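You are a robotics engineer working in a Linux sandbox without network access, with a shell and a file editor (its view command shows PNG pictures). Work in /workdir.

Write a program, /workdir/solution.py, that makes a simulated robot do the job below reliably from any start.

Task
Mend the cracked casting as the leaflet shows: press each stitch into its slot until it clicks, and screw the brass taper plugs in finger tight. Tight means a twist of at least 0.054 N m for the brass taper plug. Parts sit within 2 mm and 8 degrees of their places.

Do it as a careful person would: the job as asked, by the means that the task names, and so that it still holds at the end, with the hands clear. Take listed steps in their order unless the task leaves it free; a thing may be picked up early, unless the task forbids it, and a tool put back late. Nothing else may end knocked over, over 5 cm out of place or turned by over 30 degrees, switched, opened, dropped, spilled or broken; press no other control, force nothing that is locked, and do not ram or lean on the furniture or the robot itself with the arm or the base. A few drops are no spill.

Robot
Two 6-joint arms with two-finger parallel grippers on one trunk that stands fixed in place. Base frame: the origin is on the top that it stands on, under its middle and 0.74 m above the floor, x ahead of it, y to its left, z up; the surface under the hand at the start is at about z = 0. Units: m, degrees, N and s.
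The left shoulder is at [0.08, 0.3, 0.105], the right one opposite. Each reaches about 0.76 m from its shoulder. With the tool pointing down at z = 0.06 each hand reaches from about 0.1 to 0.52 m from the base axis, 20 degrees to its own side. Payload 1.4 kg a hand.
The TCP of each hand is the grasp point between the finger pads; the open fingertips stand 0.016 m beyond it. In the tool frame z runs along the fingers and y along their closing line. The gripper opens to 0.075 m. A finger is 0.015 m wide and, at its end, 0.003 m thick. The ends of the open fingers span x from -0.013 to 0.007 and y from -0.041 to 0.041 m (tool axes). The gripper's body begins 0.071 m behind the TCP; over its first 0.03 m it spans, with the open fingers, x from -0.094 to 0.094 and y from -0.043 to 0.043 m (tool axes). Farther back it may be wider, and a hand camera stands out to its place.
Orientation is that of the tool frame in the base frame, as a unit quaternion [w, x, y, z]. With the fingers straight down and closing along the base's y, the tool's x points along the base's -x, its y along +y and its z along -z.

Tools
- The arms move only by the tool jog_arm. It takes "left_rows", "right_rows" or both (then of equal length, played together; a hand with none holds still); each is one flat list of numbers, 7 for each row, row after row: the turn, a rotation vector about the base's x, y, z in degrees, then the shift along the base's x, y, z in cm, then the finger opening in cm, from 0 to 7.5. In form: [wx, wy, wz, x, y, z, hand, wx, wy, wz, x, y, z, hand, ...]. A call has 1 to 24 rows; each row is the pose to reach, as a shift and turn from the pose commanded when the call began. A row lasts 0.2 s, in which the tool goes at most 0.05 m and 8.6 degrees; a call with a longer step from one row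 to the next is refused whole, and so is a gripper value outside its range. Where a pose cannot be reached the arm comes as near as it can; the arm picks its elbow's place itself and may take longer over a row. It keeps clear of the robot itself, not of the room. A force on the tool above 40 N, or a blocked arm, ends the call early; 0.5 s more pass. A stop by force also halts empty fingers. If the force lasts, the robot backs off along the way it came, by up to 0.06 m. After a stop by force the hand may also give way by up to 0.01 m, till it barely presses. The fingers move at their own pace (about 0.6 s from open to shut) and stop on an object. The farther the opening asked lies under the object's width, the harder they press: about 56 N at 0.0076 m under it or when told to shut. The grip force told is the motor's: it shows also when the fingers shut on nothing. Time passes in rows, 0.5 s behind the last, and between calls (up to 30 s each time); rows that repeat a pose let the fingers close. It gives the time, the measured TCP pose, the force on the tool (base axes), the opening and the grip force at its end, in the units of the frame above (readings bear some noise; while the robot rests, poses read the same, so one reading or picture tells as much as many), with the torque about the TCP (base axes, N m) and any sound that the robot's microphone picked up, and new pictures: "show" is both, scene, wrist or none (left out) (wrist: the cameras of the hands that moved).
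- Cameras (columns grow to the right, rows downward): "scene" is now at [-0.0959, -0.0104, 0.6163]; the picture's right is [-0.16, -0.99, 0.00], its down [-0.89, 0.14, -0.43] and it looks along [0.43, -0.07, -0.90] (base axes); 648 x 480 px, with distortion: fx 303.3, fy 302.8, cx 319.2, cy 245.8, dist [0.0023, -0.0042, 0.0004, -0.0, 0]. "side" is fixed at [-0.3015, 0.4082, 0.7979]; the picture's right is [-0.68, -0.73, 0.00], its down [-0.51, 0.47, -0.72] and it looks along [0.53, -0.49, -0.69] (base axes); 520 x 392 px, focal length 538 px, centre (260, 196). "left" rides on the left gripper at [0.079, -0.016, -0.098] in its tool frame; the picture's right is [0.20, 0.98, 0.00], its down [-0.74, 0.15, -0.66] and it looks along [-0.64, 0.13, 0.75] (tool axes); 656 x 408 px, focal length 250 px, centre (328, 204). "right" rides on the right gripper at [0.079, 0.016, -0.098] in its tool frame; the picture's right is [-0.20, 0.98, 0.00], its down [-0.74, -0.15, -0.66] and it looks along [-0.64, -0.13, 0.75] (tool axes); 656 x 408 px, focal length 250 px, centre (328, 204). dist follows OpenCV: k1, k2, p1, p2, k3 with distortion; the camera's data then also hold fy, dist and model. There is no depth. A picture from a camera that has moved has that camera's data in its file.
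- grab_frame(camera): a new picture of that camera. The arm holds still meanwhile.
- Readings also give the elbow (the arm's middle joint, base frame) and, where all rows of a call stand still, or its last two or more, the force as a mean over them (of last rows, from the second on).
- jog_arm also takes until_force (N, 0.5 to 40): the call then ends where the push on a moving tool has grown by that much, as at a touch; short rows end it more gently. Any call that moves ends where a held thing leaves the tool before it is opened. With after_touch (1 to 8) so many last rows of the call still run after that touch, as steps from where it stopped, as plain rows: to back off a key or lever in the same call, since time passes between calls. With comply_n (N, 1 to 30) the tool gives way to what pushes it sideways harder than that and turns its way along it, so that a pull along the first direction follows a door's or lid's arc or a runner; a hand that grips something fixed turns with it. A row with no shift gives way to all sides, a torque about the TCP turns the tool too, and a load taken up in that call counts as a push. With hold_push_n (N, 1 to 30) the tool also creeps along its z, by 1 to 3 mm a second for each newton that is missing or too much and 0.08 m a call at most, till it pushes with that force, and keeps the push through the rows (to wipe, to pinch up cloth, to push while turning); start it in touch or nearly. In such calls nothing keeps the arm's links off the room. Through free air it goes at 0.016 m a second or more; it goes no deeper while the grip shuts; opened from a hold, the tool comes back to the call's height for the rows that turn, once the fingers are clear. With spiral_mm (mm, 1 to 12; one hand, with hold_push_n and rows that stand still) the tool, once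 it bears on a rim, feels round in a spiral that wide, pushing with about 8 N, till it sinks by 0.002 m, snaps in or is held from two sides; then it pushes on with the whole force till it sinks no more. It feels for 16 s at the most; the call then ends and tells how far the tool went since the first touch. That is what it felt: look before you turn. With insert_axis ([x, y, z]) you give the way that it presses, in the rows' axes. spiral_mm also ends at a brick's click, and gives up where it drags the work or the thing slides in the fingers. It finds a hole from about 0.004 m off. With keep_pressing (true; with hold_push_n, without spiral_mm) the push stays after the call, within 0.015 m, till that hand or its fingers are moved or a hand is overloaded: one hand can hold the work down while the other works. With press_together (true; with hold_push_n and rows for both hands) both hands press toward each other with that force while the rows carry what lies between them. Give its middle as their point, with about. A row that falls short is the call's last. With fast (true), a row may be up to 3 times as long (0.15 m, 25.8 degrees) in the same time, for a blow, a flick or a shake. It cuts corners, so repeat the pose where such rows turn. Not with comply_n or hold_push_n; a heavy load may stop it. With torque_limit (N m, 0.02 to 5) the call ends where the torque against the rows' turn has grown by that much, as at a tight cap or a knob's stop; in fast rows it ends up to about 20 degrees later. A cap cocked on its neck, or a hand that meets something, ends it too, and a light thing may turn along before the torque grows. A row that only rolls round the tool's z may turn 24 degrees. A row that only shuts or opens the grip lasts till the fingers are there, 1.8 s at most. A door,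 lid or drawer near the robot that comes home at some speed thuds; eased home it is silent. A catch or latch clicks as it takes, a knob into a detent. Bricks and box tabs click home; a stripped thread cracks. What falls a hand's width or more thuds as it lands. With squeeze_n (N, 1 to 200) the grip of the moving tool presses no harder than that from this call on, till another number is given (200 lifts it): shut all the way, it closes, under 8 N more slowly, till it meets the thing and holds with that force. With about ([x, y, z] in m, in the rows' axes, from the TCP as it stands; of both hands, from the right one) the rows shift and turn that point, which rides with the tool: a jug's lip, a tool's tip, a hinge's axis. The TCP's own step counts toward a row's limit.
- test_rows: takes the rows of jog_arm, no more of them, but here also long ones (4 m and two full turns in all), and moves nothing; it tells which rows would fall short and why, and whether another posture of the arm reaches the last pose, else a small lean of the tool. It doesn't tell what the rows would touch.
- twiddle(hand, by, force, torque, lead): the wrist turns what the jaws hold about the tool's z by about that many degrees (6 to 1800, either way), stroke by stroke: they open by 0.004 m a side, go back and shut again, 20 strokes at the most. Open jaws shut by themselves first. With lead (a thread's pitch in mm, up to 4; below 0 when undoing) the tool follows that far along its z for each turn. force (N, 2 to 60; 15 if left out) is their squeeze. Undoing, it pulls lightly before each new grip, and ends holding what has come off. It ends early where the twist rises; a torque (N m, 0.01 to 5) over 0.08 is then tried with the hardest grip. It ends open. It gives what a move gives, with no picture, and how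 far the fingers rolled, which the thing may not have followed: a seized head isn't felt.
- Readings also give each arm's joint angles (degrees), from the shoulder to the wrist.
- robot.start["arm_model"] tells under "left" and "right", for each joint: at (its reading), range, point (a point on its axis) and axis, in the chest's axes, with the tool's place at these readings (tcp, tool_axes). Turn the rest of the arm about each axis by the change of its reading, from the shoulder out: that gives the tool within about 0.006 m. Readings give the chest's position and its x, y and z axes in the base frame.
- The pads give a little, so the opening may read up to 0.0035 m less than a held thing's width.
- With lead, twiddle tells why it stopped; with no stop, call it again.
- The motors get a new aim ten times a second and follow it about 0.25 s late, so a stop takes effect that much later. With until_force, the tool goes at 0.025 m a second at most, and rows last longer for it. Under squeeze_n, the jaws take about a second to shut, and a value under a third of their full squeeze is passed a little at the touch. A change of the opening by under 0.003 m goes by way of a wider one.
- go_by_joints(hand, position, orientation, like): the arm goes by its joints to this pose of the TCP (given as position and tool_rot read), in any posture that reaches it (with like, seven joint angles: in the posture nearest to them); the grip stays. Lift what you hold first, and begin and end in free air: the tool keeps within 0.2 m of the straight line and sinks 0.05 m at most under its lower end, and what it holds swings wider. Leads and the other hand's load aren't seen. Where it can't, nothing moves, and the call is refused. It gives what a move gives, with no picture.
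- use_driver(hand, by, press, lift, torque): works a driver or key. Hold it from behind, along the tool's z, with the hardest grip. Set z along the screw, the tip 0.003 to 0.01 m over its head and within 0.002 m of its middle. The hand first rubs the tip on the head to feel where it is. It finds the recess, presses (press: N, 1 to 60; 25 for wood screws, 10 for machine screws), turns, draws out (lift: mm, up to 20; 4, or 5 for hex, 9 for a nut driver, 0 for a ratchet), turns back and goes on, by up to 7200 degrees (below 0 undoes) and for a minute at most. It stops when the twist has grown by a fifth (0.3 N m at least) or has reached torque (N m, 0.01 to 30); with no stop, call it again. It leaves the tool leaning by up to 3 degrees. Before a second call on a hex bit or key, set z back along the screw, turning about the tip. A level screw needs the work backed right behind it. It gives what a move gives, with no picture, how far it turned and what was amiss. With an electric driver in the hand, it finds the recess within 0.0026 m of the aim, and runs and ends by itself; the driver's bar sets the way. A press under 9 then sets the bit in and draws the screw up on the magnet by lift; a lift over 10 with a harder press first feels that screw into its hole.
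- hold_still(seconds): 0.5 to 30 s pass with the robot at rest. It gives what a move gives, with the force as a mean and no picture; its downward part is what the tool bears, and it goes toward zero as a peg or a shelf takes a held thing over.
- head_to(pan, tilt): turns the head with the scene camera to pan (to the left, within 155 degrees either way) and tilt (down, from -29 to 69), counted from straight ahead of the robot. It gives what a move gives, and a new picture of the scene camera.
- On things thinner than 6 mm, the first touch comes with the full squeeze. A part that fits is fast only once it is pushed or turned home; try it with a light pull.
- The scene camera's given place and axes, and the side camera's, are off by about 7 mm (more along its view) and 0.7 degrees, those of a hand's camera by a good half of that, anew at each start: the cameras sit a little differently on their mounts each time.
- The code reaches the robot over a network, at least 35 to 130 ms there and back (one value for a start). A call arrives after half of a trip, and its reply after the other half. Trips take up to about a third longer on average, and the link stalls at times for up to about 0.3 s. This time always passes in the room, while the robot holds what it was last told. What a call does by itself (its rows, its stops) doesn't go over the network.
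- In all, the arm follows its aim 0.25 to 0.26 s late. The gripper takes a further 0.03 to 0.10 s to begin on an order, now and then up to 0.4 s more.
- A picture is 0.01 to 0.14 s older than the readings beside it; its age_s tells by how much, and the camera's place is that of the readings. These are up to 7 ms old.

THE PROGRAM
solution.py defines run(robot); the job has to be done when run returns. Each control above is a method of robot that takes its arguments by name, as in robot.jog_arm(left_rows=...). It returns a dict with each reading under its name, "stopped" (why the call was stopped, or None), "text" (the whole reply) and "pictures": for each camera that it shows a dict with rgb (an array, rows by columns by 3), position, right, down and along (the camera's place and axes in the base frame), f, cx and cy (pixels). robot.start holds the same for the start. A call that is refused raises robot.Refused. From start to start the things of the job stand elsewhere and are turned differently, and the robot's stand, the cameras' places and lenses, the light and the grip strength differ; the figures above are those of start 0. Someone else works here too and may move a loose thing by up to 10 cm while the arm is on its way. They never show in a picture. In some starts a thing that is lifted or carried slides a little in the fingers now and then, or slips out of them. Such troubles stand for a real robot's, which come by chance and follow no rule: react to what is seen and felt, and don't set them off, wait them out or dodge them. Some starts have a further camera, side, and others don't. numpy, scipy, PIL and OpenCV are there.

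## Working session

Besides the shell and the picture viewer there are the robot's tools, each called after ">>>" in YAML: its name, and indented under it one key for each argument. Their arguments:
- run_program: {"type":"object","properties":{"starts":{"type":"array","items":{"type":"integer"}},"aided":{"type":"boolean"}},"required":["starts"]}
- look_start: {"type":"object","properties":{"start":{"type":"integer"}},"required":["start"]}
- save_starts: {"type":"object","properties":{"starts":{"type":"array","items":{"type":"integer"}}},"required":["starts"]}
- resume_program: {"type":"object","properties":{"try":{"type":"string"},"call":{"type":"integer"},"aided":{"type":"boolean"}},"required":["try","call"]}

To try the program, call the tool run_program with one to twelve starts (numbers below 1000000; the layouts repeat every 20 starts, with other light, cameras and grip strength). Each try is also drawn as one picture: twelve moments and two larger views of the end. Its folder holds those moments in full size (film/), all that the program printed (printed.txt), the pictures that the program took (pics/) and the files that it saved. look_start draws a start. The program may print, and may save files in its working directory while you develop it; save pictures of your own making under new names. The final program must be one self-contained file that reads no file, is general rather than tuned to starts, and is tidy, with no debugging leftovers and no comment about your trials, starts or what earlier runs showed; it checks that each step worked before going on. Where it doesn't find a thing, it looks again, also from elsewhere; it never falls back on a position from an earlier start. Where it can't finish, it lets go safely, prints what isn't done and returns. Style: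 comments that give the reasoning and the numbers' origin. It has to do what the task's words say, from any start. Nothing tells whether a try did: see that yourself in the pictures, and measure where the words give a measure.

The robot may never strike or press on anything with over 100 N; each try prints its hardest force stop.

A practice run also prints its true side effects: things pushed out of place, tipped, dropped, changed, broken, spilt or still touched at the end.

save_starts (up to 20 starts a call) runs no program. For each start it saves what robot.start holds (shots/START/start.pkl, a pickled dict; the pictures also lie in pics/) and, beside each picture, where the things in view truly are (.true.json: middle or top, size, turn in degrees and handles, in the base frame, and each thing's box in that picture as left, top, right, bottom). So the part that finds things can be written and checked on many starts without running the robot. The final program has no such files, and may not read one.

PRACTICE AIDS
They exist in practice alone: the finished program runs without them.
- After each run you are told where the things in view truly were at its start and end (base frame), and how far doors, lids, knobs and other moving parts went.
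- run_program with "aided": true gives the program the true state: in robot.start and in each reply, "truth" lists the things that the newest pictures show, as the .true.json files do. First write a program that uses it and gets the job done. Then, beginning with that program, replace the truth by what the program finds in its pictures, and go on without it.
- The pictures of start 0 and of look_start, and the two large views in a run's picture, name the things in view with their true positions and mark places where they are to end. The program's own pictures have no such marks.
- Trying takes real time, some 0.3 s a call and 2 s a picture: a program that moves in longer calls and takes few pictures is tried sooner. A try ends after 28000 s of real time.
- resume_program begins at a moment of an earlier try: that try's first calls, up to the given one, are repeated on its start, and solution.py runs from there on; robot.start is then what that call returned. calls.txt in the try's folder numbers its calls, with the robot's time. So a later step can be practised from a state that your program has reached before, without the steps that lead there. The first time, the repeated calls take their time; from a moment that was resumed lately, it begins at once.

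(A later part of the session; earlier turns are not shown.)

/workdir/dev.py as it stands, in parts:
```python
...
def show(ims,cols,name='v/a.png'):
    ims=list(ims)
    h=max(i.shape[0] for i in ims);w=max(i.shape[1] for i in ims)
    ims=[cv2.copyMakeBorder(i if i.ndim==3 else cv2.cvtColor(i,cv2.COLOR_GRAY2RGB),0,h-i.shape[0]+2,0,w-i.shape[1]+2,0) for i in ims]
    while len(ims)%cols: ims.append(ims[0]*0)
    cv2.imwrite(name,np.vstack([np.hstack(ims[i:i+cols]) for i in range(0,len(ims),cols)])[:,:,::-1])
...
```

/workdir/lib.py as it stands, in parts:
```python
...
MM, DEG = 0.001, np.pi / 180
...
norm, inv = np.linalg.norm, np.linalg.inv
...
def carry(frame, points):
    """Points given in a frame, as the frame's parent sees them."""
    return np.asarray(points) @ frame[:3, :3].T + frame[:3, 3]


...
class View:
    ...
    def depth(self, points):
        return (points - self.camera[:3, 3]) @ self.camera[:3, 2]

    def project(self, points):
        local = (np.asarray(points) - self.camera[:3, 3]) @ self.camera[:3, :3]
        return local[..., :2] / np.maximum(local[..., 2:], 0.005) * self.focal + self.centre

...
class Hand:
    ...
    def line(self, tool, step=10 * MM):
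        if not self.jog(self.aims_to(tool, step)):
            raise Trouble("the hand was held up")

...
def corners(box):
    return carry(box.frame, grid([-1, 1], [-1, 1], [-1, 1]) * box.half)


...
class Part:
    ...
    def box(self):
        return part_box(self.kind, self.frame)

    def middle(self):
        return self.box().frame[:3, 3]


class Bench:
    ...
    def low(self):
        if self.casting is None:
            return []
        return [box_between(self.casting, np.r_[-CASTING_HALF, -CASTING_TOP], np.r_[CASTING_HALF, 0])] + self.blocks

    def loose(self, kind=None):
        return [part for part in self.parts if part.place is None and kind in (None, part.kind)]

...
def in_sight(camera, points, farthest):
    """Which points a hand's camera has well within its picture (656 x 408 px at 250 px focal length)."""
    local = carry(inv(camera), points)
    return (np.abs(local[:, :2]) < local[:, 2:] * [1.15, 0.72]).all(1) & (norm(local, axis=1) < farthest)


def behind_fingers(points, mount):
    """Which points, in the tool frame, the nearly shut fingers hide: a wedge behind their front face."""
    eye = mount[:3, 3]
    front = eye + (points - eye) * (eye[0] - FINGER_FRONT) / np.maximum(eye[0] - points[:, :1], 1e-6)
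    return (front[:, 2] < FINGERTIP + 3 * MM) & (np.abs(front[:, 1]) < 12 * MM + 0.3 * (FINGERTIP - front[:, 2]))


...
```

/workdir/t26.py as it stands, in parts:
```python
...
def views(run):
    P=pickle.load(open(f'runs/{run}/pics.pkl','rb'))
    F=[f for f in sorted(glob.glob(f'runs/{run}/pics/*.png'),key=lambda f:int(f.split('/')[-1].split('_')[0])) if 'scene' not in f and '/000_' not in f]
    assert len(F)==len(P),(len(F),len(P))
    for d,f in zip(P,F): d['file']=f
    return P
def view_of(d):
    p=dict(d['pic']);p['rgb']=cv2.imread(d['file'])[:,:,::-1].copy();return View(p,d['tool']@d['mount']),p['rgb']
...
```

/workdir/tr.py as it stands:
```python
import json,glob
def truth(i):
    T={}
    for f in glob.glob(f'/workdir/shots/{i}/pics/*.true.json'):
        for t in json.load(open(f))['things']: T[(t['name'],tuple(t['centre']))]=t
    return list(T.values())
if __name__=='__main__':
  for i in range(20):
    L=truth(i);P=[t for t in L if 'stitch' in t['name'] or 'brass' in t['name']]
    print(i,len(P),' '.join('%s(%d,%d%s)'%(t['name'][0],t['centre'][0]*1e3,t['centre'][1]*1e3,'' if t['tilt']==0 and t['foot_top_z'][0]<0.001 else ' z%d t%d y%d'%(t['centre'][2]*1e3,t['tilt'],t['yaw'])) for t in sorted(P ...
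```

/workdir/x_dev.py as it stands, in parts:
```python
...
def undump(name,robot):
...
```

```bash
cd /workdir && cat src/l_job.py; cat x_dev.py; cat off.py; cat t33.py; python3 tr.py
```

```text
# ---------------------------------------------------------------- the job

TWIST = 0.15  # N m: well above the 0.054 asked for, and below the 0.28 at which the pads roll over the hex
FINGER_TIGHT = 25  # N of squeeze


class Job(Cell):

    # ---- finding parts

    def survey(self, near=None):
        """Look around until the whole kit is accounted for; the first time, map the bench as well."""
        bench, views = self.bench, []
        known = bench.parts
        for view in self.look_around(near):
            views.append(view)
            if len(views) >= (12 if near is None else 4) and len(views) % 4 == 0:
                if near is None:
                    bench.blocks, bench.bare = find_blocks(views), find_bare_spots(views)
                bench.parts = [part for part in known if part.place is not None or not gone(bench, part, views)]
                bench.parts += find_parts(bench, views)
                note("survey", len(views), [(p.kind, round(p.score, 2)) for p in bench.loose()])  # DEV
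                if len(bench.parts) == len(PLACES) or len(views) >= 32:
                    return

    def refind(self, hand, part):
        """From just above a part, find exactly where it lies; False if not where or how it was thought to."""
        view = hand.look()
        self.sight_casting(hand, view)
        view = view.behind([corners(other.box()) for other in self.bench.parts if other is not part
                            and other.kind == part.kind])
        frames = look_alikes(part.kind, part.frame)
        if part.kind == "plug" and not upright(part.frame):
            box = part.box().frame
            frames.append(pose(box[:3, 3], rot_z(np.pi) @ box[:3, :3]) @ pose(-Z_AXIS * PLUG_LENGTH / 2))
        shapes, found = shapes_of(self.bench, part.kind, part.frame), []
        for frame in frames:
            start = max((slide(view, shape, frame, 12) for shape in shapes), key=lambda found: found[0])[1]
            fit = fit_pose([(view, shape) for shape in shapes], frame, resting_sigma(self.bench, part, 8, 1.5), start=start)
            score = max(slide(view, shape, fit.frame, 1)[0] for shape in shapes)
            found.append((score + 0.02 * (frame is frames[0]), fit.frame))
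        score, frame = max(found, key=lambda found: found[0])
        note("refind", part.kind, ["%.2f" % f[0] for f in found], offset(frame, part.frame) / spread(1, 1), true_of(frame, part))  # DEV
        if score < FOUND:
            self.bench.missed.append(copy.copy(part))
            raise Trouble(f"the {part.kind} part is not where it was")
        same = (np.abs(offset(frame, part.frame)) < spread(7, (12, 12, 25))).all()
        part.frame = frame
        return same

    def watch(self, hand, standing=False):
        """Look at the casting and at the held part, and return the part's pose.

        One picture tells well whether the part has slid in the fingers, but leaves its distance
        vague by a millimetre or two. That is made good while it is `standing` on the casting.
        """
        held, view = hand.held, hand.look()
        if hand.gap < 4 * MM:
            raise Trouble("the part has slipped out")
        self.sight_casting(hand, view)
        seen = find_in_fingers(hand, view)
        if seen is not None and (np.abs(offset(seen, held.seen)) > spread(2, 3)).any():
            note("SLID", offset(seen, held.seen) / spread(1, 1))  # DEV
            held = held._replace(frame=seen @ inv(held.seen) @ held.frame, seen=seen)
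        frame = hand.where() @ held.frame
        if standing:
            frame = raised(frame, CASTING_TOP - frame[2, 3])
            shape = part_shape(held.part.kind)
            fit = fit_pose([(view, shape)], frame, spread((3, 3, 0.1), (0.5, 1, 1.5)), (3, 2, 2), slide(view, shape, frame, 8)[1])
            frame = fit.frame if fit.matched > 0.4 * fit.in_sight else frame
            note("   standing", fit.matched, fit.in_sight, offset(frame, hand.where() @ held.frame) / spread(1, 1))  # DEV
            held = held._replace(frame=inv(hand.where()) @ frame, seen=held.seen if seen is None else seen)
        hand.held = held
        note("watch", pv(DOWN4 @ held.frame), None if seen is None else pv(DOWN4 @ seen), true_of(frame, held.part))  # DEV
        return frame

    # ---- taking and setting down

    def pick(self, move):
        """Grasp a part and lift it; False if it has to be planned for anew."""
        part, hand, grasp = move.part, move.hand, move.grasp
        self.travel(hand, raised(part.frame @ grasp.tool, HOVER))
        hand.grip(move.opening)
        if not self.refind(hand, part):
            return False
        tool = part.frame @ grasp.tool
        self.bench.failed.append((hand.name, tool))
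        hand.settle(raised(tool, HOVER - 8 * MM))
        if hand.touch(raised(tool, -6 * MM * grasp.low)):
            if not grasp.low or hand.goal[2, 3] > tool[2, 3] + 3 * MM:
                raise Trouble("the fingers met something on the way down")
            tool = raised(hand.goal, 1.2 * MM)
            part.frame = tool @ inv(grasp.tool)
        hand.settle(tool)
        hand.grip(0, squeeze_n=200)
        note("gripped", hand.gap / MM, true_of(part.frame, part))  # DEV
        if not grasp.width - 4.5 * MM < hand.gap < grasp.width + 3 * MM:
            hand.grip(move.opening)
            raise Trouble("the fingers did not close on the part")
        # The fingers centre the part and turn it square to them, but leave it where it is along their width.
        frame = inv(grasp.tool)
        frame[[0, 2], 3] = (inv(hand.where()) @ part.frame)[[0, 2], 3]
        hand.held = Held(part, move, frame, frame)
        hand.line(shifted(hand.goal, part.frame[:3, :3] @ up_axis(part.frame) * HOVER), 6 * MM)
        self.bench.failed.pop()
        return True

    def put_down(self, hand, target):
        held = hand.held
        self.travel(hand, raised(target @ inv(held.frame), HOVER))
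        self.watch(hand)
        tool = target @ inv(hand.held.frame)
        if not hand.touch(raised(tool, -12 * MM)) or hand.goal[2, 3] > tool[2, 3] + 10 * MM:
            raise Trouble("the table was not where it should be")
        held.part.frame = at_rest(held.part.kind, hand.where() @ hand.held.frame)
        self.release(hand, held.move.opening)
        hand.rise(HOVER)

    def release(self, hand, opening):
        hand.held = None
        hand.grip(opening)

    # ---- putting a part into its place

    def land(self, hand, frame, depth):
        """Lower the held part from 9 mm above a pose until it touches, or until it is so deep below it."""
        tool = frame @ inv(hand.held.frame)
        hand.settle(raised(tool, 9 * MM))
        return hand.touch(raised(tool, -depth))

    def insert(self, hand, target):
        """Enter the held part, after a trial landing beside its place.

        A slot or hole takes it only within about 1 mm. The arm is off by more than that, but by
        much the same each time: so each landing is aimed to make up for the misses before it.
        """
        kind, level = hand.held.part.kind, np.array([1, 1, 0, 0, 0, hand.held.part.kind != "plug"])
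        trial = beside(self.bench, kind, target)
        self.travel(hand, raised(trial @ inv(hand.held.frame), HOVER))
        self.watch(hand)
        tried = None
        for count in range(14):
            if hand.held.seen is not tried:  # at first, and whenever the part has slid in the fingers
                if not self.land(hand, trial, 12 * MM):
                    raise Trouble("the casting was not where it should be")
                lead, tried = offset(trial, self.watch(hand, standing=True)) * level, hand.held.seen
                hand.rise(6 * MM)
            # After three misses the pictures may be off too, so spiral outwards, to 2 mm at the last.
            wanted = shifted(target, rot_z(2.4 * count)[:, 0] * 0.6 * MM * np.sqrt(max(count - 2, 0)))
            tips = carry(target @ inv(hand.held.frame), TIP_CORNERS)[:, 2].min() - CASTING_TOP
            self.land(hand, nudged(wanted, lead), min(ENTERED + 1 * MM, tips - 1 * MM))
            frame = self.watch(hand)
            depth = max(CASTING_TOP - frame[2, 3], 0)
            note("LANDED", count, "lead", lead / spread(1, 1), "at", offset(frame, target) / spread(1, 1), "tips", tips / MM)  # DEV
            if depth > (THREAD_BEGINS / 2 if kind == "plug" else 2.5 * MM) and norm((frame - target)[:2, 3]) < 2.5 * MM:
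                return
            lead += 0.7 * offset(wanted, frame) * level
            hand.rise(depth + 6 * MM)
        raise Trouble("the part does not go in")

    def press(self, hand, index, heard):
        """Let go of a stitch that has entered, and press on its middle until it clicks."""
        part, tool = hand.held.part, hand.goal
        self.release(hand, 19 * MM)
        part.frame, part.place = place_frame(self.bench, index, CASTING_TOP - SLOT_DEPTH), index
        tips = TIP_CORNERS @ tool[:3, :3].T
        tip = tips[tips[:, 2] < tips[:, 2].min() + 1 * MM].mean(0)
        tool = pose(carry(part.frame, Z_AXIS * STITCH_HEIGHT) - tip, tool[:3, :3])
        hand.rise(18 * MM)
        hand.grip(0)
        self.sight_casting(hand, hand.look())
        for force in (14, 24, 34):
            hand.settle(raised(tool, 6 * MM))
            hand.push(raised(tool, -15 * MM), force)
            note("pressed", force, offset(hand.where(), tool) / spread(1, 1))  # DEV
            if any("snap" in sound or "click" in sound for sound in hand.sounds[heard:]):
                hand.rise(HOVER)
                return
        raise Trouble("the stitch did not click")

    def twist(self, hand, hole, angle, step):
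        """Turn the hand clockwise about the hole, sinking with the thread; returns how far it got.

        Until the thread has caught, the hand also aims 1.5 mm lower, which presses with about 4 N.
        """
        start, push = hand.goal, 1.5 * MM * (hole[2, 3] > CASTING_TOP - THREAD_BEGINS - THREAD_PITCH)
        tools = [raised(hole @ pose(rotation=rot_z(-turn)) @ inv(hole) @ start, -push - THREAD_PITCH * turn / (2 * np.pi))
                 for turn in np.linspace(0, angle, int(angle / step) + 2)[1:]]
        hand.goal = tools[-1]
        if hand.jog([hand.aim_at(tool) for tool in tools], per_call=24, torque_limit=TWIST):
            return angle
        if "torque" not in str(hand.reply["stopped"]):
            raise Trouble("the hand was held up")
        return min((heading(start[:3, 0]) - heading(hand.goal[:3, 0]) + 20 * DEG) % (2 * np.pi) - 20 * DEG, angle - 0.1 * DEG)

    def plug_foot(self, hand, index):
        """The height of the foot of a plug that stands in its hole between the open fingers."""
        view, frame = hand.look(), place_frame(self.bench, index, 0)
        self.sight_casting(hand, view)
        frame[:3, :3] = rot_z(heading(hand.where()[:3, 0]))
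        score, foot = max((slide(view, part_shape("plug", sunk=CASTING_TOP - z), raised(frame, z), 1)[0], z)
                          for z in np.arange(12, 25) * MM)
        fit = fit_pose([(view, part_shape("plug", sunk=CASTING_TOP - foot))], raised(frame, foot),
                       spread((0.3, 0.3, 2), (0.3, 0.3, 15)))
        note("foot", "%.2f" % score, foot / MM, fit.frame[2, 3] / MM, fit.matched, fit.in_sight, true_of(fit.frame, Part("plug", frame)))  # DEV
        if score < FOUND:
            raise Trouble("the plug does not stand in its hole")
        return fit.frame[2, 3]

    def screw(self, hand, index):
        """Screw a plug that has entered home, stroke by stroke.

        It is tight when the twist stops a stroke, then stops a slow one at once, and the plug is seen to be down.
        """
        part = hand.held.part
        first, length = Planner(self.bench, self.hands, part, index).stroke(hand)
        foot, yaw, stopped = CASTING_TOP - THREAD_BEGINS, first, False
        for stroke in range(round(10 * 2 * np.pi / length)):
            angle = min(yaw - first + length, 44 * DEG if stopped else length)
            turned = self.twist(hand, place_frame(self.bench, index, foot), angle, (2 if stopped else 6.5) * DEG)
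            tight, stopped = stopped and turned < angle, turned < angle
            self.release(hand, 22 * MM)
            foot, yaw = foot - THREAD_PITCH * turned / (2 * np.pi), yaw - turned
            note("stroke", stroke, turned / DEG, foot / MM, hand.reply[hand.name + "_moment"])  # DEV
            if tight or stroke % 4 == 0:
                foot = self.plug_foot(hand, index)
            part.frame, part.place = place_frame(self.bench, index, foot), index
            if tight and foot < SEATED_FOOT + 1.2 * MM:
                hand.rise(HOVER)
                return
            # Going back by whole sixths of a turn keeps the pads on the flats of the hex.
            sixths = int((first - yaw + 1 * DEG) / (60 * DEG))
            back = [plug_grasp(part.frame, yaw + k * 20 * DEG) for k in range(3 * sixths + 1)]
            hand.goal, yaw = back[-1], yaw + sixths * 60 * DEG
            if not hand.jog([hand.aim_at(tool) for tool in back], fast=True):
                raise Trouble("the hand was held up")
            hand.settle(back[-1])
            hand.grip(0, squeeze_n=FINGER_TIGHT)
            if hand.gap < 8 * MM:
                raise Trouble("the plug does not stand in its hole")
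        raise Trouble("the plug does not come tight")

    # ---- the whole

    def choose(self, index):
        """What lies on the casting goes first, then a part for this place, else what hems such a part in."""
        bench, kind = self.bench, PLACES[index][0]
        in_the_way = [part for part in bench.loose() if support(bench, part.middle()) > BLOCK_HEIGHT]
        neighbours = [part for part in bench.loose() if any(
            other is not part and distances(corners(part.box()), [other.box()]).min() < 35 * MM for other in bench.loose(kind))]
        return (move_aside(bench, self.hands, in_the_way) or next_move(bench, self.hands, index)
                or move_aside(bench, self.hands, neighbours))

    def fill(self, index):
        kind = PLACES[index][0]
        for _ in range(12):
            move = self.choose(index)
            if move is None:
                if not self.bench.loose(kind) or not self.bench.failed:
                    raise Trouble(f"no {kind} part was found that a hand can take")
                self.bench.failed.clear()
                continue
            note("MOVE", index, move.part.kind, move.hand.name, move.final, move.opening / MM, vec(move.part.frame @ move.grasp.tool), vec(move.target @ move.grasp.tool))  # DEV
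            try:
                if not self.pick(move):
                    continue
                if not move.final:
                    self.put_down(move.hand, move.target)
                    continue
                heard = len(move.hand.sounds)
                self.insert(move.hand, move.target)
                return self.screw(move.hand, index) if kind == "plug" else self.press(move.hand, index, heard)
            except Trouble as trouble:
                print(f"Place {index + 1}: {trouble}; trying again.")
                note("TROUBLE", trouble)  # DEV
                self.let_go()
                self.bench.parts.remove(move.part)
                self.survey(near=move.hand.where()[:3, 3] * [1, 1, 0])
        raise Trouble("twelve moves were not enough")

    def let_go(self):
        """Get the working hand free and empty: what it holds goes back to where it came from."""
        hand = self.working
        if hand is None:
            return
        if hand.held is None or hand.gap < 4 * MM:
            self.release(hand, max(hand.gap + 8 * MM, 19 * MM))
        hand.goal = hand.where()
        for height in (HOVER, HOVER / 2):
            if hand.reaches(raised(hand.goal, height), 0):
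                hand.rise(height)
                break
        if hand.held:
            self.put_down(hand, hand.held.part.frame)


def find_in_fingers(hand, view):
    """The held part's pose in the tool frame, or None if the camera can't make it out.

    Between flat pads it can only slide, and turn about the closing line.
    """
    kind, closing, flip = hand.held.part.kind, hand.held.move.grasp.closing, pose(rotation=DOWN)
    view, shape, last = copy.copy(view), part_shape(kind), flip @ hand.held.seen
    view.camera = flip @ hand.mount
    if not shape.faces(view, last):
        return None
    pad, sigma = flip @ pose(PAD), spread((6, 1, 6), 1.2 + 8 * closing ** 2)
    for turns, span in (([0], 8), (range(-30, 31, 6), 24)):
        frames = [pad @ pose(rotation=rot_y(turn * DEG)) @ inv(pad) @ frame
                  for frame in look_alikes(kind, last) for turn in turns]
        tries = [(*slide(view, shape, frame, span), frame) for frame in frames]
        _, start, frame = max(tries, key=lambda found: found[0] - 3 * norm((found[1] - last)[:3, 3]))
        fit = fit_pose([(view, shape)], frame, sigma, (4, 3, 2, 2), start)
        note("   in fingers", "%.2f" % _, fit.matched, fit.in_sight)  # DEV
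        if fit.matched > max(0.55 * fit.in_sight, 9):
            return flip @ fit.frame
    return None


def gone(bench, part, views):
    """Whether views that should show a part do not."""
    sights = sights_of(bench, part, views, 8)
    return len(sights) >= 2 and max(score for score, _, _ in sights) < FOUND


def run(robot):
    job, done = Job(robot), 0
    try:
        job.find_big_things()
        for hand in job.hands:
            job.calibrate(hand)
        job.survey()
        while done < len(PLACES):
            job.fill(done)
            done += 1
    except (Trouble, robot.Refused) as trouble:
        print(f"Stopped: {trouble}.")
    try:
        if done < len(PLACES):
            job.let_go()
        job.park()
    except (Trouble, robot.Refused) as trouble:
        print(f"The hand could not be taken clear: {trouble}.")
    left = [f"{kind} (place {k + 1})" for k, (kind, _) in enumerate(PLACES) if k >= done]
    print("Not done: " + ", ".join(left) if left else "All five stitches clicked home, and all five plugs are tight.")
# ---- dev
import pickle,os,time
np.set_printoptions(precision=1,suppress=True,linewidth=200)
NOTES=[]
def note(*a):
    s=' '.join(('%.1f'%x if isinstance(x,(float,np.floating)) else str(x)) for x in a)
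    with open('notes.txt','a') as f: f.write('%5.0f %s\n'%(CLOCK[0],s))
CLOCK=[0];TRUTH={}
_take=Hand.take
def take(self,reply):
    CLOCK[0]=reply['time_s']
    if reply.get('truth'): TRUTH['now']=reply['truth']
    if reply.get('stopped') or reply.get('heard'): note('   reply',reply.get('stopped'),reply.get('heard'))
    return _take(self,reply)
Hand.take=take
def vec(T): return np.r_[T[:3,3]/MM,rotvec(T[:3,:3]@DOWN)/DEG]
def pv(T): return np.r_[T[:3,3]/MM,rotvec(T[:3,:3])/DEG]
PICS=[]
_pic=Hand.picture
def picture(self):
    p=_pic(self);PICS.append(dict(pic={k:v for k,v in p.items()},tool=self.where(),mount=self.mount,gap=self.gap,side=self.side,truth=self.reply.get('truth'),t=CLOCK[0]));return p
Hand.picture=picture
def plain(o):
    if isinstance(o,Box): return ('Box',o.frame,o.half)
    if isinstance(o,(list,tuple)): return [plain(x) for x in o]
    return o
DOWN4=pose(rotation=DOWN)
NAME={'long':'long stitch','medium':'medium stitch','short':'short stitch','plug':'brass taper plug'}
def true_of(frame,part):
    c=part_box(part.kind,frame).frame[:3,3]
    L=[t for t in TRUTH.get('now',[]) if t['name']==NAME[part.kind]]
    s='| me %s'%(c/MM)
    if not L: return s
    t=min(L,key=lambda t:norm(t['centre']-c))
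    return s+' true %s y%d t%d'%(np.array(t['centre'])/MM,t['yaw'],t['tilt'])
def dump(job,name):
    rb=job.robot;job.robot=None;R=[h.reply for h in job.hands]
    for h in job.hands: h.robot=None;h.reply={k:v for k,v in h.reply.items() if k!='pictures'}
    import copyreg
    def enc(o):
        if isinstance(o,(Box,Held,Move,Grasp)): return ('@nt',type(o).__name__,[enc(x) for x in o])
        if isinstance(o,(Job,Hand,ArmModel,Bench,Part)):
            if id(o) in seen: return ('@ref',id(o))
            seen.add(id(o));return ('@obj',type(o).__name__,id(o),{k:enc(v) for k,v in o.__dict__.items()})
        if isinstance(o,list): return [enc(x) for x in o]
        return o
    seen=set();pickle.dump((CALLS[0],enc(job)),open(name,'wb'));note('DUMP',name,'call',CALLS[0])
    job.robot=rb
    for h,r in zip(job.hands,R): h.robot=rb;h.reply=r
def undump(name,robot):
    seen={}
    def dec(o):
        if isinstance(o,list): return [dec(x) for x in o]
        if isinstance(o,tuple) and o and isinstance(o[0],str):
            if o[0]=='@nt': return globals()[o[1]](*[dec(x) for x in o[2]])
            if o[0]=='@ref': return seen[o[1]]
            if o[0]=='@obj':
                x=seen[o[2]]=object.__new__(globals()[o[1]]);x.__dict__.update({k:dec(v) for k,v in o[3].items()});return x
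        return o
    n,d=pickle.load(open(name,'rb'));job=dec(d);job.robot=robot;CALLS[0]=n
    for h in job.hands: h.robot=robot
    return job
CALLS=[0]
class Counted:
    def __init__(s,r): s.r=r
    def __getattr__(s,k):
        a=getattr(s.r,k)
        if k in('start','Refused'): return a
        def f(**kw):
            CALLS[0]+=1;return a(**kw)
        return f
_fill=Job.fill
def fill(self,index):
    dump(self,'fill%d.pkl'%index);return _fill(self,index)
Job.fill=fill
_run=run
def run(robot):
    try: _run(Counted(robot))
    finally:
        pickle.dump([{k:v for k,v in d.items() if k!='pic'}|{'pic':{k:v for k,v in d['pic'].items() if k!='rgb'}} for d in PICS],open('pics.pkl','wb'))
from solution import *
import solution as S
from dev import show
S.note=lambda *a:None
def refused(self,path):
    out=set();b=arm_base(self.side)
    for k,q in enumerate(path):
        P=carry(links(q,self.side)[0],BODY_POINTS)
        if distance_to_rod(P,0*Z_AXIS,Z_AXIS)<0.033 or distance_to_rod(P,b*[1,1,0],b)<0.062: out.add(k)
    return out
Hand.refused=refused
def plan_view(B,extra=(),sc=1.0):
    im=np.full((int(620*sc),int(1300*sc),3),235,np.uint8)
    px=lambda P:np.int32(np.c_[(0.52-P[:,1])*1000*sc,(0.62-P[:,0])*1000*sc])
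    for s in B.bare: cv2.circle(im,tuple(px(s[None])[0]),1,(150,150,150),-1)
    for boxes,c in ((B.tall,(200,200,255)),(B.low(),(190,220,170)),(BASE_PLATES,(120,120,120))):
        for b in boxes: cv2.fillConvexPoly(im,cv2.convexHull(px(corners(b))),c)
    for p in B.parts: cv2.fillConvexPoly(im,cv2.convexHull(px(corners(p.box()))),{'long':(220,0,0),'medium':(0,0,220),'short':(230,200,0),'plug':(140,90,0)}[p.kind])
    for P in extra:
        for q in px(P): cv2.circle(im,tuple(q),1,(0,0,0),-1)
    return im
def why(job,part,idx):
    pl=Planner(job.bench,job.hands,part,idx)
    for g in grasps(part.kind,part.frame):
        L=[]
        for h in pl.hands:
            tool=part.frame@g.tool;J=[h.model.readings_for(raised(tool,z)) for z in (0,HOVER)]
            if min(room_to_limits(j) for j in J)<0: L.append('%s -'%h.name[0]);continue
            L.append('%s lim%3.0f elbow%3.0f room%5.1f %s'%(h.name[0],min(room_to_limits(j) for j in J)/DEG,J[0][2]/DEG,job.bench.room(h,J[0],opening_for(g,TIGHT),pl.boxes)/MM,'' if h.may_stand(tool) else 'guard'))
        if any(len(l)>3 for l in L): print('xyz'[np.argmax(abs(g.closing))],'%4.0f %4.1f'%(np.arcsin(-(part.frame@g.tool)[2,0])/DEG,g.cost),L)
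from off import *
ims=[]
for run in ('025_start0','025_start11'):
    job=undump(f'runs/{run}/fill2.pkl',None);ims.append(plan_view(job.bench));print(run,[(p.kind,p.middle()/MM) for p in job.bench.loose('medium')])
    for p in job.bench.loose('medium'): why(job,p,2)
show(ims,1)
0 10 b(334,-74) b(345,-296) b(327,-477) b(161,-255 z6 t90 y3) b(125,-222) l(337,109) m(127,45) m(197,-40) s(259,193) s(184,214) | lea(514,-246,-91) win(410,455,-90) dri(240,-420,-90)
1 10 b(199,-314) b(170,-252) b(233,-581) b(383,-139) b(204,-472) l(189,-167) m(186,-83) m(197,-7) s(391,-38) s(382,14) | lea(523,-308,-87) win(460,405,-90)
2 10 b(464,-244) b(424,-227) b(268,-366 z6 t90 y-151) b(242,-415) b(271,-393) l(246,-4) m(414,53) m(205,157) s(446,-1) s(425,172) | dri(216,-282,-77)
3 10 b(350,-195) b(124,-336) b(129,-123) b(129,-11) b(337,-319) l(326,274) m(139,202) m(127,114) s(192,64) s(349,181) | dri(240,-320,-90) lea(529,-140,-96) gro(240,180,-90)
4 10 b(205,-611) b(335,-237) b(341,-508) b(242,-470 z29 t0 y-56) b(160,-509) l(173,-68) m(272,132) m(185,28) s(360,-293) s(324,151) | lea(523,-302,-87) win(410,405,-90) dri(266,-471,-92)
5 8 b(349,-349) b(411,-187) b(226,-554) l(387,125) m(176,6 z25 t0 y-93) m(396,43) s(358,189) s(260,220) | win(460,455,-90) dri(290,-420,-90) lea(558,-154,-86)
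6 10 b(331,-516) b(425,-398) b(225,-484) b(276,-331) b(430,-446) l(368,219) m(440,88) m(247,62) s(239,-214) s(390,-27) | dri(340,-420,-90)
7 10 b(393,-200) b(256,-526) b(375,-505) b(384,-264) b(327,-462) l(315,210) m(212,119) m(186,-134) s(403,-112) s(182,-33) | dri(302,-388,-114) win(460,455,-90)
8 10 b(459,-455) b(240,-607) b(294,-421) b(455,-247) b(304,-645) l(234,-277) m(226,-66) m(305,132) s(338,45 z25 t0 y-93) s(386,96) | win(510,355,-90)
9 10 b(383,-401) b(192,-533) b(354,-600) b(229,-560) b(359,-445) l(199,5) m(177,-85) m(361,93) s(384,-70) s(391,-210) | win(460,355,-90) lea(549,-194,-93)
10 10 b(223,-560) b(310,-344) b(336,-419 z6 t90 y55) b(144,-335) b(173,-430 z6 t90 y87) l(131,-101) m(342,85) m(370,157 z5 t90 y-54) s(140,-24) s(134,-160) | dri(259,-409,-112) win(410,455,-90)
11 10 b(458,-33) b(453,-78) b(235,-276) b(308,-274) b(432,-340) l(227,130) m(354,265) m(244,-4) s(225,-228) s(446,79) | dri(340,-370,-90) gro(359,160,-82)
12 10 b(415,-347) b(256,1 z6 t90 y17) b(258,-296) b(425,-428) b(278,-421) l(248,202) m(223,48) m(446,-174) s(341,241) s(460,-22) | gro(340,130,-90)
13 10 b(252,-241) b(310,-370) b(455,-350) b(388,-592) b(244,-576) l(438,-152) m(413,-38) m(303,183) s(264,-39) s(221,-76) | win(510,405,-90)
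14 10 b(223,-360) b(285,-509) b(452,-330) b(331,-235 z31 t12 y15) b(255,-444 z6 t90 y67) l(244,102) m(357,166) m(264,28) s(248,-66) s(436,-138) | win(510,405,-90)
15 10 b(394,-325) b(371,-398) b(196,-270) b(176,-229) b(241,-531) l(388,146) m(397,-6) m(175,-50) s(205,219) s(359,90) | win(460,455,-90) lea(554,-186,-97)
16 10 b(168,-191) b(367,-514) b(400,-341) b(251,-532) b(371,-280) l(402,85) m(175,29) m(261,202) s(413,10) s(372,15) | win(460,455,-90) dri(290,-420,-90)
17 9 b(160,-485) b(152,-379) b(358,-298) b(202,-366) l(138,-221) m(127,-33) m(334,49) s(352,-73) s(349,-173) | win(410,405,-90) dri(240,-470,-90)
18 10 b(400,-464) b(221,-431) b(354,-404) b(208,-490) b(192,-229) l(348,224) m(369,14) m(206,39) s(224,123 z15 t90 y-113) s(296,204) | win(460,455,-90) dri(290,-420,-90)
19 9 b(362,-496) b(174,-620) b(354,-417) b(130,-499) l(125,-60) m(320,82) m(254,110) s(119,-124) s(154,40) | win(410,355,-90) lea(529,-218,-90)
```

```bash
cd /workdir && ls; ls runs | tail -30; ls runs/025_start11 runs/025_start11/pics | head -60; cat t26.py dev.py tr.py; ls shots | head -50
```

```text
build.py
cal.pkl
cal2.pkl
cast.py
dev.py
e1.py
e10.py
e11.py
e12.py
e2.py
e3.py
e4.py
e5.py
e6.py
e7.py
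e8.py
e9.py
ed.py
fingers.pkl
kin.py
lib.py
mont.py
off.py
pics
runs
shots
solution.py
src
src_old1
start0
t1.py
t10.py
t11.py
t12.py
t13.py
t14.py
t15.py
t16.py
t17.py
t18.py
t19.py
t2.py
t20.py
t21.py
t22.py
t23.py
t24.py
t25.py
t26.py
t27.py
t28.py
t29.py
t3.py
t30.py
t31.py
t32.py
t33.py
t4.py
t5.py
t6.py
t7.py
t8.py
t9.py
tr.py
v
x_common.py
x_dev.py
016_start17
016_start19
016_start2
016_start6
016_start8
017_start0
018_start10
019_start20
019_start22
019_start23
019_start24
019_start25
019_start34
019_start37
019_start38
020_start25
021_start15
021_start7
021_start9
022_start7
023_start7
024_start7
025_start0
025_start1
025_start11
025_start15
025_start5
025_start6
025_start7
025_start9
runs/025_start11:
calls.txt
fill0.pkl
fill1.pkl
fill2.pkl
film
film.png
notes.txt
pics
pics.pkl
printed.txt
solution.py

runs/025_start11/pics:
000_left.json
000_left.png
000_right.json
000_right.png
000_scene.json
000_scene.png
000_side.json
000_side.png
006_scene.json
006_scene.png
007_scene.json
007_scene.png
011_right.json
011_right.png
013_right.json
013_right.png
015_right.json
015_right.png
019_right.json
019_right.png
023_right.json
023_right.png
027_right.json
027_right.png
031_right.json
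031_right.png
034_right.json
034_right.png
042_left.json
042_left.png
045_left.json
045_left.png
047_left.json
047_left.png
051_left.json
051_left.png
055_left.json
055_left.png
059_left.json
059_left.png
063_left.json
063_left.png
069_left.json
069_left.png
072_left.json
072_left.png
import sys,glob,json
from solution import *
from dev import show,pic
def views(run):
    P=pickle.load(open(f'runs/{run}/pics.pkl','rb'))
    F=[f for f in sorted(glob.glob(f'runs/{run}/pics/*.png'),key=lambda f:int(f.split('/')[-1].split('_')[0])) if 'scene' not in f and '/000_' not in f]
    assert len(F)==len(P),(len(F),len(P))
    for d,f in zip(P,F): d['file']=f
    return P
def view_of(d):
    p=dict(d['pic']);p['rgb']=cv2.imread(d['file'])[:,:,::-1].copy();return View(p,d['tool']@d['mount']),p['rgb']
def overlay(rgb,v,items,box,z=4):
    x0,y0,x1,y1=box;im=cv2.resize(rgb[y0:y1,x0:x1],None,fx=z,fy=z,interpolation=cv2.INTER_CUBIC)
    for shape,frame in items:
        pts,out=shape.contour(v,frame);px=v.project(carry(frame,pts));a,ok=find_edges(v,shape,px,out,2)
        for p,o,aa,k in zip(px,out,a,ok):
            cv2.circle(im,tuple(np.int32((p-[x0,y0]+0.5)*z)),1,(0,255,0) if k and abs(aa)<0.8 else (255,0,255) if k else (0,0,0),-1)
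    return im
if __name__=='__main__':
    P=views('021_start9');job=undump('runs/021_start9/fill5.pkl',None);B=job.bench
    d=[d for d in P if d['t']>609][0];v,rgb=view_of(d)
    v=v.behind([carry(d['tool'],p) for s in(-1,1) for p in finger_pieces(d['gap'],s)])
    shapes=[mouths(PLACES[6:])]+[part_shape(k,p-Z_AXIS*SLOT_DEPTH) for k,p in PLACES[:5]]
    fit=fit_pose([(v,s) for s in shapes],B.casting,spread(10,3),(8,5,3,2,2));print(fit.matched,fit.in_sight)
    show([overlay(rgb,v,[(s,fit.frame) for s in shapes],(130,60,560,330),3)],1)
from kin import *
def cam_pose(c): return pose(c['position'],np.array([c['right'],c['down'],c['along']]).T)
def Kof(c): return np.array([[c['f'],0,c['cx']],[0,c.get('fy',c['f']),c['cy']],[0,0,1.]])
def rect(c,T,z,x0,x1,y0,y1,res):
    # rows: x descending, cols: y descending
    Ti=np.linalg.inv(T);A=np.array([[0,-res,x1],[-res,0,y1],[0,0,z],[0,0,1.]])
    H=Kof(c)@Ti[:3]@A
    return cv2.warpPerspective(c['rgb'],H,(int((y1-y0)/res),int((x1-x0)/res)),flags=cv2.INTER_CUBIC|cv2.WARP_INVERSE_MAP)
def show(ims,cols,name='v/a.png'):
    ims=list(ims)
    h=max(i.shape[0] for i in ims);w=max(i.shape[1] for i in ims)
    ims=[cv2.copyMakeBorder(i if i.ndim==3 else cv2.cvtColor(i,cv2.COLOR_GRAY2RGB),0,h-i.shape[0]+2,0,w-i.shape[1]+2,0) for i in ims]
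    while len(ims)%cols: ims.append(ims[0]*0)
    cv2.imwrite(name,np.vstack([np.hstack(ims[i:i+cols]) for i in range(0,len(ims),cols)])[:,:,::-1])
from scipy.optimize import least_squares
def nominal_mount(side):
    # mean over starts
    a=np.array([-0.6424,0.1330*side,0.7547]);r=np.array([0.2030*side,0.9792,0]);a/=np.linalg.norm(a);r-=a*(a@r);r/=np.linalg.norm(r)
    return pose([0.0790,-0.016*side,-0.0983],np.array([r,np.cross(a,r),a]).T)
F=249.6;CC=np.array([328,204.])
def proj(T,P,f=F,c=CC):
    Q=(P-T[:3,3])@T[:3,:3]
    return Q[...,:2]/Q[...,2:]*f+c
def bump(T,d): return pose(T[:3,3]+d[:3],rv(d[3:6])@T[:3,:3])
def sample(img,p):
    p=np.asarray(p,np.float32)
    return cv2.remap(img,p[...,0],p[...,1],cv2.INTER_CUBIC,borderMode=cv2.BORDER_REPLICATE)
def edges(g,p,n,w):
    s=np.arange(-w-1.5,w+1.6,0.5)
    v=sample(g,p[:,None]+s[None,:,None]*n[:,None])
    d=v[:,4:]-v[:,:-4];s=s[2:-2]
    i=np.argmax(d[:,1:-1]*(1-0.3*np.abs(s[1:-1])/w),1)+1;k=np.arange(len(p))
    a,b,c=d[k,i-1],d[k,i],d[k,i+1]
    o=s[i]+0.25*np.clip((a-c)/np.minimum(a-2*b+c,-1e-6),-1.5,1.5)
    return o,b,v[k,np.maximum(i-1,0)],v[k,np.minimum(i+5,v.shape[1]-1)]
LIN=np.where(np.arange(256)/255<0.04045,np.arange(256)/255/12.92,((np.arange(256)/255+0.055)/1.055)**2.4).astype('f')
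def lum(rgb): return LIN[rgb]@np.array([.3,.59,.11],'f')*255
import json
def pic(path):
    c=json.load(open(path.replace('.png','.json')));c['rgb']=cv2.imread(path)[:,:,::-1].copy();return c
import json,glob
def truth(i):
    T={}
    for f in glob.glob(f'/workdir/shots/{i}/pics/*.true.json'):
        for t in json.load(open(f))['things']: T[(t['name'],tuple(t['centre']))]=t
    return list(T.values())
if __name__=='__main__':
  for i in range(20):
    L=truth(i);P=[t for t in L if 'stitch' in t['name'] or 'brass' in t['name']]
    print(i,len(P),' '.join('%s(%d,%d%s)'%(t['name'][0],t['centre'][0]*1e3,t['centre'][1]*1e3,'' if t['tilt']==0 and t['foot_top_z'][0]<0.001 else ' z%d t%d y%d'%(t['centre'][2]*1e3,t['tilt'],t['yaw'])) for t in sorted(P,key=lambda t:t['name'])),'|',' '.join('%s(%d,%d,%d)'%(t['name'][:3],t['centre'][0]*1e3,t['centre'][1]*1e3,t['yaw']) for t in L if t['name'].split()[-1] in('block','leaflet','tester')))
0
1
10
11
12
13
14
15
16
17
18
19
2
3
4
5
6
7
8
9
```

View /workdir/start0/pics/000_scene.png

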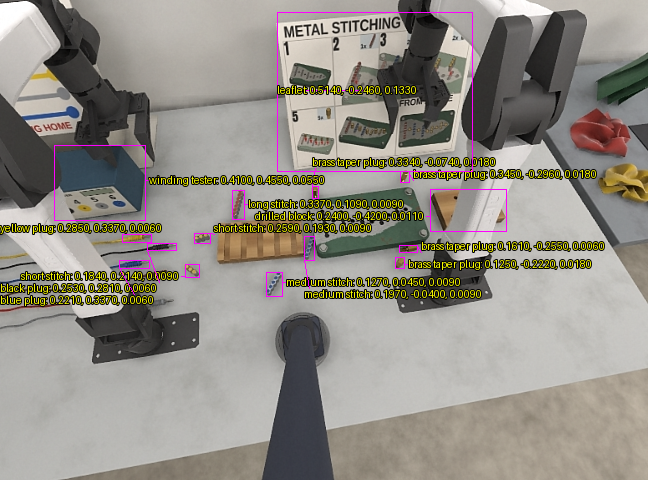

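```bash
cd /workdir && cat > t34.py <<'E'
from tr import truth
import numpy as np
for i in range(20):
    for t in truth(i):
        if 'block' in t['name'] or 'cast' in t['name']: print(i,{k:v for k,v in t.items() if k not in('box',)})
E
python3 t34.py | cut -c1-260; cat runs/025_start11/printed.txt | head -20; python3 t33.py | head -70
```

```text
0 {'name': 'drilled block', 'centre': [0.24, -0.42, 0.011], 'size': [0.14, 0.092, 0.022], 'yaw': -90.0, 'tilt': 0, 'foot_top_z': [0.0, 0.022]}
2 {'name': 'drilled block', 'centre': [0.216, -0.282, 0.011], 'size': [0.14, 0.092, 0.022], 'yaw': -77.0, 'tilt': 0, 'foot_top_z': [0.0, 0.022]}
3 {'name': 'drilled block', 'centre': [0.24, -0.32, 0.011], 'size': [0.14, 0.092, 0.022], 'yaw': -90.0, 'tilt': 0, 'foot_top_z': [0.0, 0.022]}
3 {'name': 'grooved block', 'centre': [0.24, 0.18, 0.01], 'size': [0.184, 0.092, 0.02], 'yaw': -90.0, 'tilt': 0, 'foot_top_z': [0.0, 0.02]}
4 {'name': 'drilled block', 'centre': [0.266, -0.471, 0.011], 'size': [0.14, 0.092, 0.022], 'yaw': -92.0, 'tilt': 0, 'foot_top_z': [0.0, 0.022]}
5 {'name': 'drilled block', 'centre': [0.29, -0.42, 0.011], 'size': [0.14, 0.092, 0.022], 'yaw': -90.0, 'tilt': 0, 'foot_top_z': [0.0, 0.022]}
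6 {'name': 'drilled block', 'centre': [0.34, -0.42, 0.011], 'size': [0.14, 0.092, 0.022], 'yaw': -90.0, 'tilt': 0, 'foot_top_z': [0.0, 0.022]}
7 {'name': 'drilled block', 'centre': [0.302, -0.388, 0.011], 'size': [0.14, 0.092, 0.022], 'yaw': -114.0, 'tilt': 0, 'foot_top_z': [0.0, 0.022]}
10 {'name': 'drilled block', 'centre': [0.259, -0.409, 0.011], 'size': [0.14, 0.092, 0.022], 'yaw': -112.0, 'tilt': 0, 'foot_top_z': [0.0, 0.022]}
11 {'name': 'drilled block', 'centre': [0.34, -0.37, 0.011], 'size': [0.14, 0.092, 0.022], 'yaw': -90.0, 'tilt': 0, 'foot_top_z': [0.0, 0.022]}
11 {'name': 'grooved block', 'centre': [0.359, 0.16, 0.01], 'size': [0.184, 0.092, 0.02], 'yaw': -82.0, 'tilt': 0, 'foot_top_z': [0.0, 0.02]}
12 {'name': 'grooved block', 'centre': [0.34, 0.13, 0.01], 'size': [0.184, 0.092, 0.02], 'yaw': -90.0, 'tilt': 0, 'foot_top_z': [0.0, 0.02]}
16 {'name': 'drilled block', 'centre': [0.29, -0.42, 0.011], 'size': [0.14, 0.092, 0.022], 'yaw': -90.0, 'tilt': 0, 'foot_top_z': [0.0, 0.022]}
17 {'name': 'drilled block', 'centre': [0.24, -0.47, 0.011], 'size': [0.14, 0.092, 0.022], 'yaw': -90.0, 'tilt': 0, 'foot_top_z': [0.0, 0.022]}
18 {'name': 'drilled block', 'centre': [0.29, -0.42, 0.011], 'size': [0.14, 0.092, 0.022], 'yaw': -90.0, 'tilt': 0, 'foot_top_z': [0.0, 0.022]}
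Stopped: no medium part was found that a hand can take.
Not done: medium (place 3), short (place 4), short (place 5), plug (place 6), plug (place 7), plug (place 8), plug (place 9), plug (place 10)
025_start0 [('medium', array([191.4869, -33.071 ,   8.3149]))]
y   -0  0.5 ['r lim 28 elbow118 room -3.9 ', 'l -']
y    0  0.5 ['r lim 27 elbow116 room -4.3 ', 'l lim 20 elbow 86 room -4.3 ']
y   -0  0.5 ['r lim 28 elbow118 room -5.2 ', 'l -']
y    0  0.5 ['r lim 27 elbow116 room -5.1 ', 'l lim 21 elbow 88 room -5.1 ']
y   -0  1.6 ['r lim 28 elbow118 room -5.8 ', 'l -']
y    0  1.6 ['r lim 27 elbow115 room -5.9 ', 'l lim 19 elbow 83 room -5.9 ']
y   -0  1.6 ['r lim 28 elbow118 room -6.2 ', 'l -']
y    0  1.6 ['r lim 27 elbow117 room -6.1 ', 'l lim 22 elbow 91 room -6.1 ']
y   15  2.0 ['r lim 20 elbow116 room -2.7 ', 'l -']
y  -15  2.0 ['r lim 28 elbow118 room -4.3 ', 'l -']
y   15  2.0 ['r lim 28 elbow117 room -2.8 ', 'l lim 34 elbow100 room -2.8 ']
y  -15  2.0 ['r lim 24 elbow113 room -4.8 ', 'l lim  3 elbow 69 room -4.8 ']
y   15  2.0 ['r lim 23 elbow116 room -5.2 ', 'l -']
y  -15  2.0 ['r lim 28 elbow118 room -5.9 ', 'l -']
y   15  2.0 ['r lim 27 elbow118 room -5.0 ', 'l lim 35 elbow102 room -5.0 ']
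y  -15  2.0 ['r lim 25 elbow114 room -5.0 ', 'l lim  5 elbow 72 room -5.0 ']
y   15  3.1 ['r lim 18 elbow115 room -6.3 ', 'l -']
y  -15  3.1 ['r lim 29 elbow119 room -5.6 ', 'l -']
y   15  3.1 ['r lim 28 elbow117 room -5.8 ', 'l lim 34 elbow 98 room -5.8 ']
y  -15  3.1 ['r lim 23 elbow111 room -8.5 ', 'l lim  1 elbow 65 room -8.5 ']
y   15  3.1 ['r lim 25 elbow117 room -6.2 ', 'l -']
y  -15  3.1 ['r lim 27 elbow117 room -6.2 ', 'l -']
y   15  3.1 ['r lim 27 elbow117 room -6.1 ', 'l lim 35 elbow104 room -6.1 ']
y  -15  3.1 ['r lim 25 elbow115 room -6.1 ', 'l lim  7 elbow 76 room -6.1 ']
y   30  3.5 ['r lim 10 elbow112 room -3.0 ', 'l -']
y  -30  3.5 ['r lim 27 elbow117 room -7.2 ', 'l -']
y   30  3.5 ['r lim 24 elbow118 room -2.9 ', 'l lim 48 elbow113 room -2.9 ']
y  -30  3.5 ['r lim 19 elbow108 room -8.4 ', 'l -']
y   30  3.5 ['r lim 12 elbow113 room -3.9 ', 'l -']
y  -30  3.5 ['r lim 25 elbow116 room -6.0 ', 'l -']
y   30  3.5 ['r lim 21 elbow117 room -5.4 ', 'l lim 48 elbow115 room -5.4 ']
y  -30  3.5 ['r lim 20 elbow110 room -8.4 ', 'l -']
y  -35  4.0 ['r lim 26 elbow116 room -7.2 ', 'l -']
y  -35  4.0 ['r lim 16 elbow106 room-18.3 ', 'l -']
y  -35  4.0 ['r lim 24 elbow115 room -6.2 ', 'l -']
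y  -35  4.0 ['r lim 18 elbow108 room-18.3 ', 'l -']
y   40  4.5 ['r lim  1 elbow109 room -4.9 ', 'l -']
y   40  4.5 ['r lim 16 elbow117 room -2.9 ', 'l lim 54 elbow121 room -2.9 ']
y   40  4.5 ['r lim  3 elbow110 room -4.1 ', 'l -']
y   40  4.5 ['r lim 13 elbow116 room -6.3 ', 'l lim 53 elbow122 room -6.3 guard']
y   30  4.6 ['r lim  7 elbow111 room -7.1 ', 'l -']
y  -30  4.6 ['r lim 28 elbow118 room -5.7 ', 'l -']
y   30  4.6 ['r lim 26 elbow118 room -4.5 ', 'l lim 49 elbow112 room -4.5 ']
y  -30  4.6 ['r lim 17 elbow106 room -9.4 ', 'l -']
y   30  4.6 ['r lim 14 elbow114 room -6.0 ', 'l -']
y  -30  4.6 ['r lim 24 elbow115 room -6.2 ', 'l -']
y   30  4.6 ['r lim 19 elbow116 room -6.0 guard', 'l lim 47 elbow116 room -6.0 guard']
y  -30  4.6 ['r lim 21 elbow111 room -8.5 ', 'l -']
y  -45  5.0 ['r lim 22 elbow114 room-1000.0 ', 'l -']
y  -45  5.0 ['r lim 11 elbow102 room-1000.0 ', 'l -']
y  -45  5.0 ['r lim 20 elbow112 room-1000.0 guard', 'l -']
y  -45  5.0 ['r lim 12 elbow104 room-1000.0 ', 'l -']
y  -35  5.1 ['r lim 27 elbow117 room -7.2 ', 'l -']
y  -35  5.1 ['r lim 15 elbow104 room-17.1 ', 'l -']
y  -35  5.1 ['r lim 23 elbow113 room -6.2 guard', 'l lim  0 elbow132 room -6.2 guard']
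y  -35  5.1 ['r lim 19 elbow110 room-18.4 ', 'l -']
y   48  5.3 ['r lim  9 elbow115 room -4.0 ', 'l lim 48 elbow127 room -4.0 ']
y   48  5.3 ['r lim  6 elbow114 room -6.3 guard', 'l lim 47 elbow128 room -6.3 guard']
y   40  5.6 ['r lim 19 elbow117 room -4.6 ', 'l lim 55 elbow120 room -4.6 ']
y   40  5.6 ['r lim  5 elbow112 room -6.1 ', 'l -']
y   40  5.6 ['r lim 11 elbow115 room -5.6 guard', 'l lim 52 elbow123 room -5.6 guard']
y  -45  6.1 ['r lim 24 elbow115 room-1000.0 ', 'l -']
y  -45  6.1 ['r lim  9 elbow100 room-1000.0 ', 'l -']
y  -45  6.1 ['r lim 19 elbow110 room-1000.0 guard', 'l lim  2 elbow137 room-1000.0 guard']
y  -45  6.1 ['r lim 14 elbow106 room-1000.0 ', 'l -']
x    0  6.1 ['r lim 26 elbow107 room -5.1 ', 'l -']
x   -0  6.1 ['r -', 'l lim 21 elbow 87 room -7.3 ']
y   48  6.4 ['r lim 11 elbow116 room -4.7 ', 'l lim 48 elbow126 room -4.7 ']
y   48  6.4 ['r lim  3 elbow113 room -5.9 guard', 'l lim 46 elbow129 room -5.9 guard']
```

```bash
cd /workdir && cat > t35.py <<'E'
from off import *
from t26 import views,view_of
ims=[]
def crops(run,job,p,n,half=0.06):
    P=views(run);c=p.middle();L=[]
    for d in P:
        cam=d['tool']@d['mount']
        if in_sight(cam,c[None],0.3)[0] and not behind_fingers(carry(inv(d['tool']),c[None]),d['mount'])[0]: L.append((norm(cam[:3,3]-c),d))
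    L.sort(key=lambda x:x[0]);out=[]
    for dist,d in L[:n]:
        v,rgb=view_of(d);px=v.project(c);r=int(half*250/v.depth(c));z=480/(2*r)
        M=np.array([[z,0,240-z*px[0]],[0,z,240-z*px[1]]]);im=cv2.warpAffine(rgb,M,(480,480),flags=cv2.INTER_CUBIC)
        for b,col in [(b,(255,0,0)) for b in job.bench.low()]+[(p.box(),(0,255,0))]:
            C=corners(b)
            if v.depth(C).min()<0.02: continue
            Q=v.project(C)@M[:,:2].T+M[:,2]
            for i in range(8):
                for j in range(i):
                    if bin(i^j).count('1')==1: cv2.line(im,tuple(np.int32(Q[i])),tuple(np.int32(Q[j])),col,1)
        out.append(im)
    return out
if __name__=='__main__':
  for run in ('025_start0','025_start11'):
    job=undump(f'runs/{run}/fill2.pkl',None)
    print([(b.frame[:3,3]/MM,b.half*2/MM) for b in job.bench.blocks])
    ims+=crops(run,job,job.bench.loose('medium')[0],3)
  show(ims,3)
E
python3 t35.py
```

```text
[(array([ 234., -412.,   11.]), array([142.,  94.,  22.])), (array([229.3561,  69.2183,  11.    ]), array([ 97.3891, 186.7576,  22.    ]))]
[(array([358.62  , 172.6601,  11.    ]), array([190.3732,  95.0552,  22.    ])), (array([ 342., -359.,   11.]), array([144.,  94.,  22.]))]
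```

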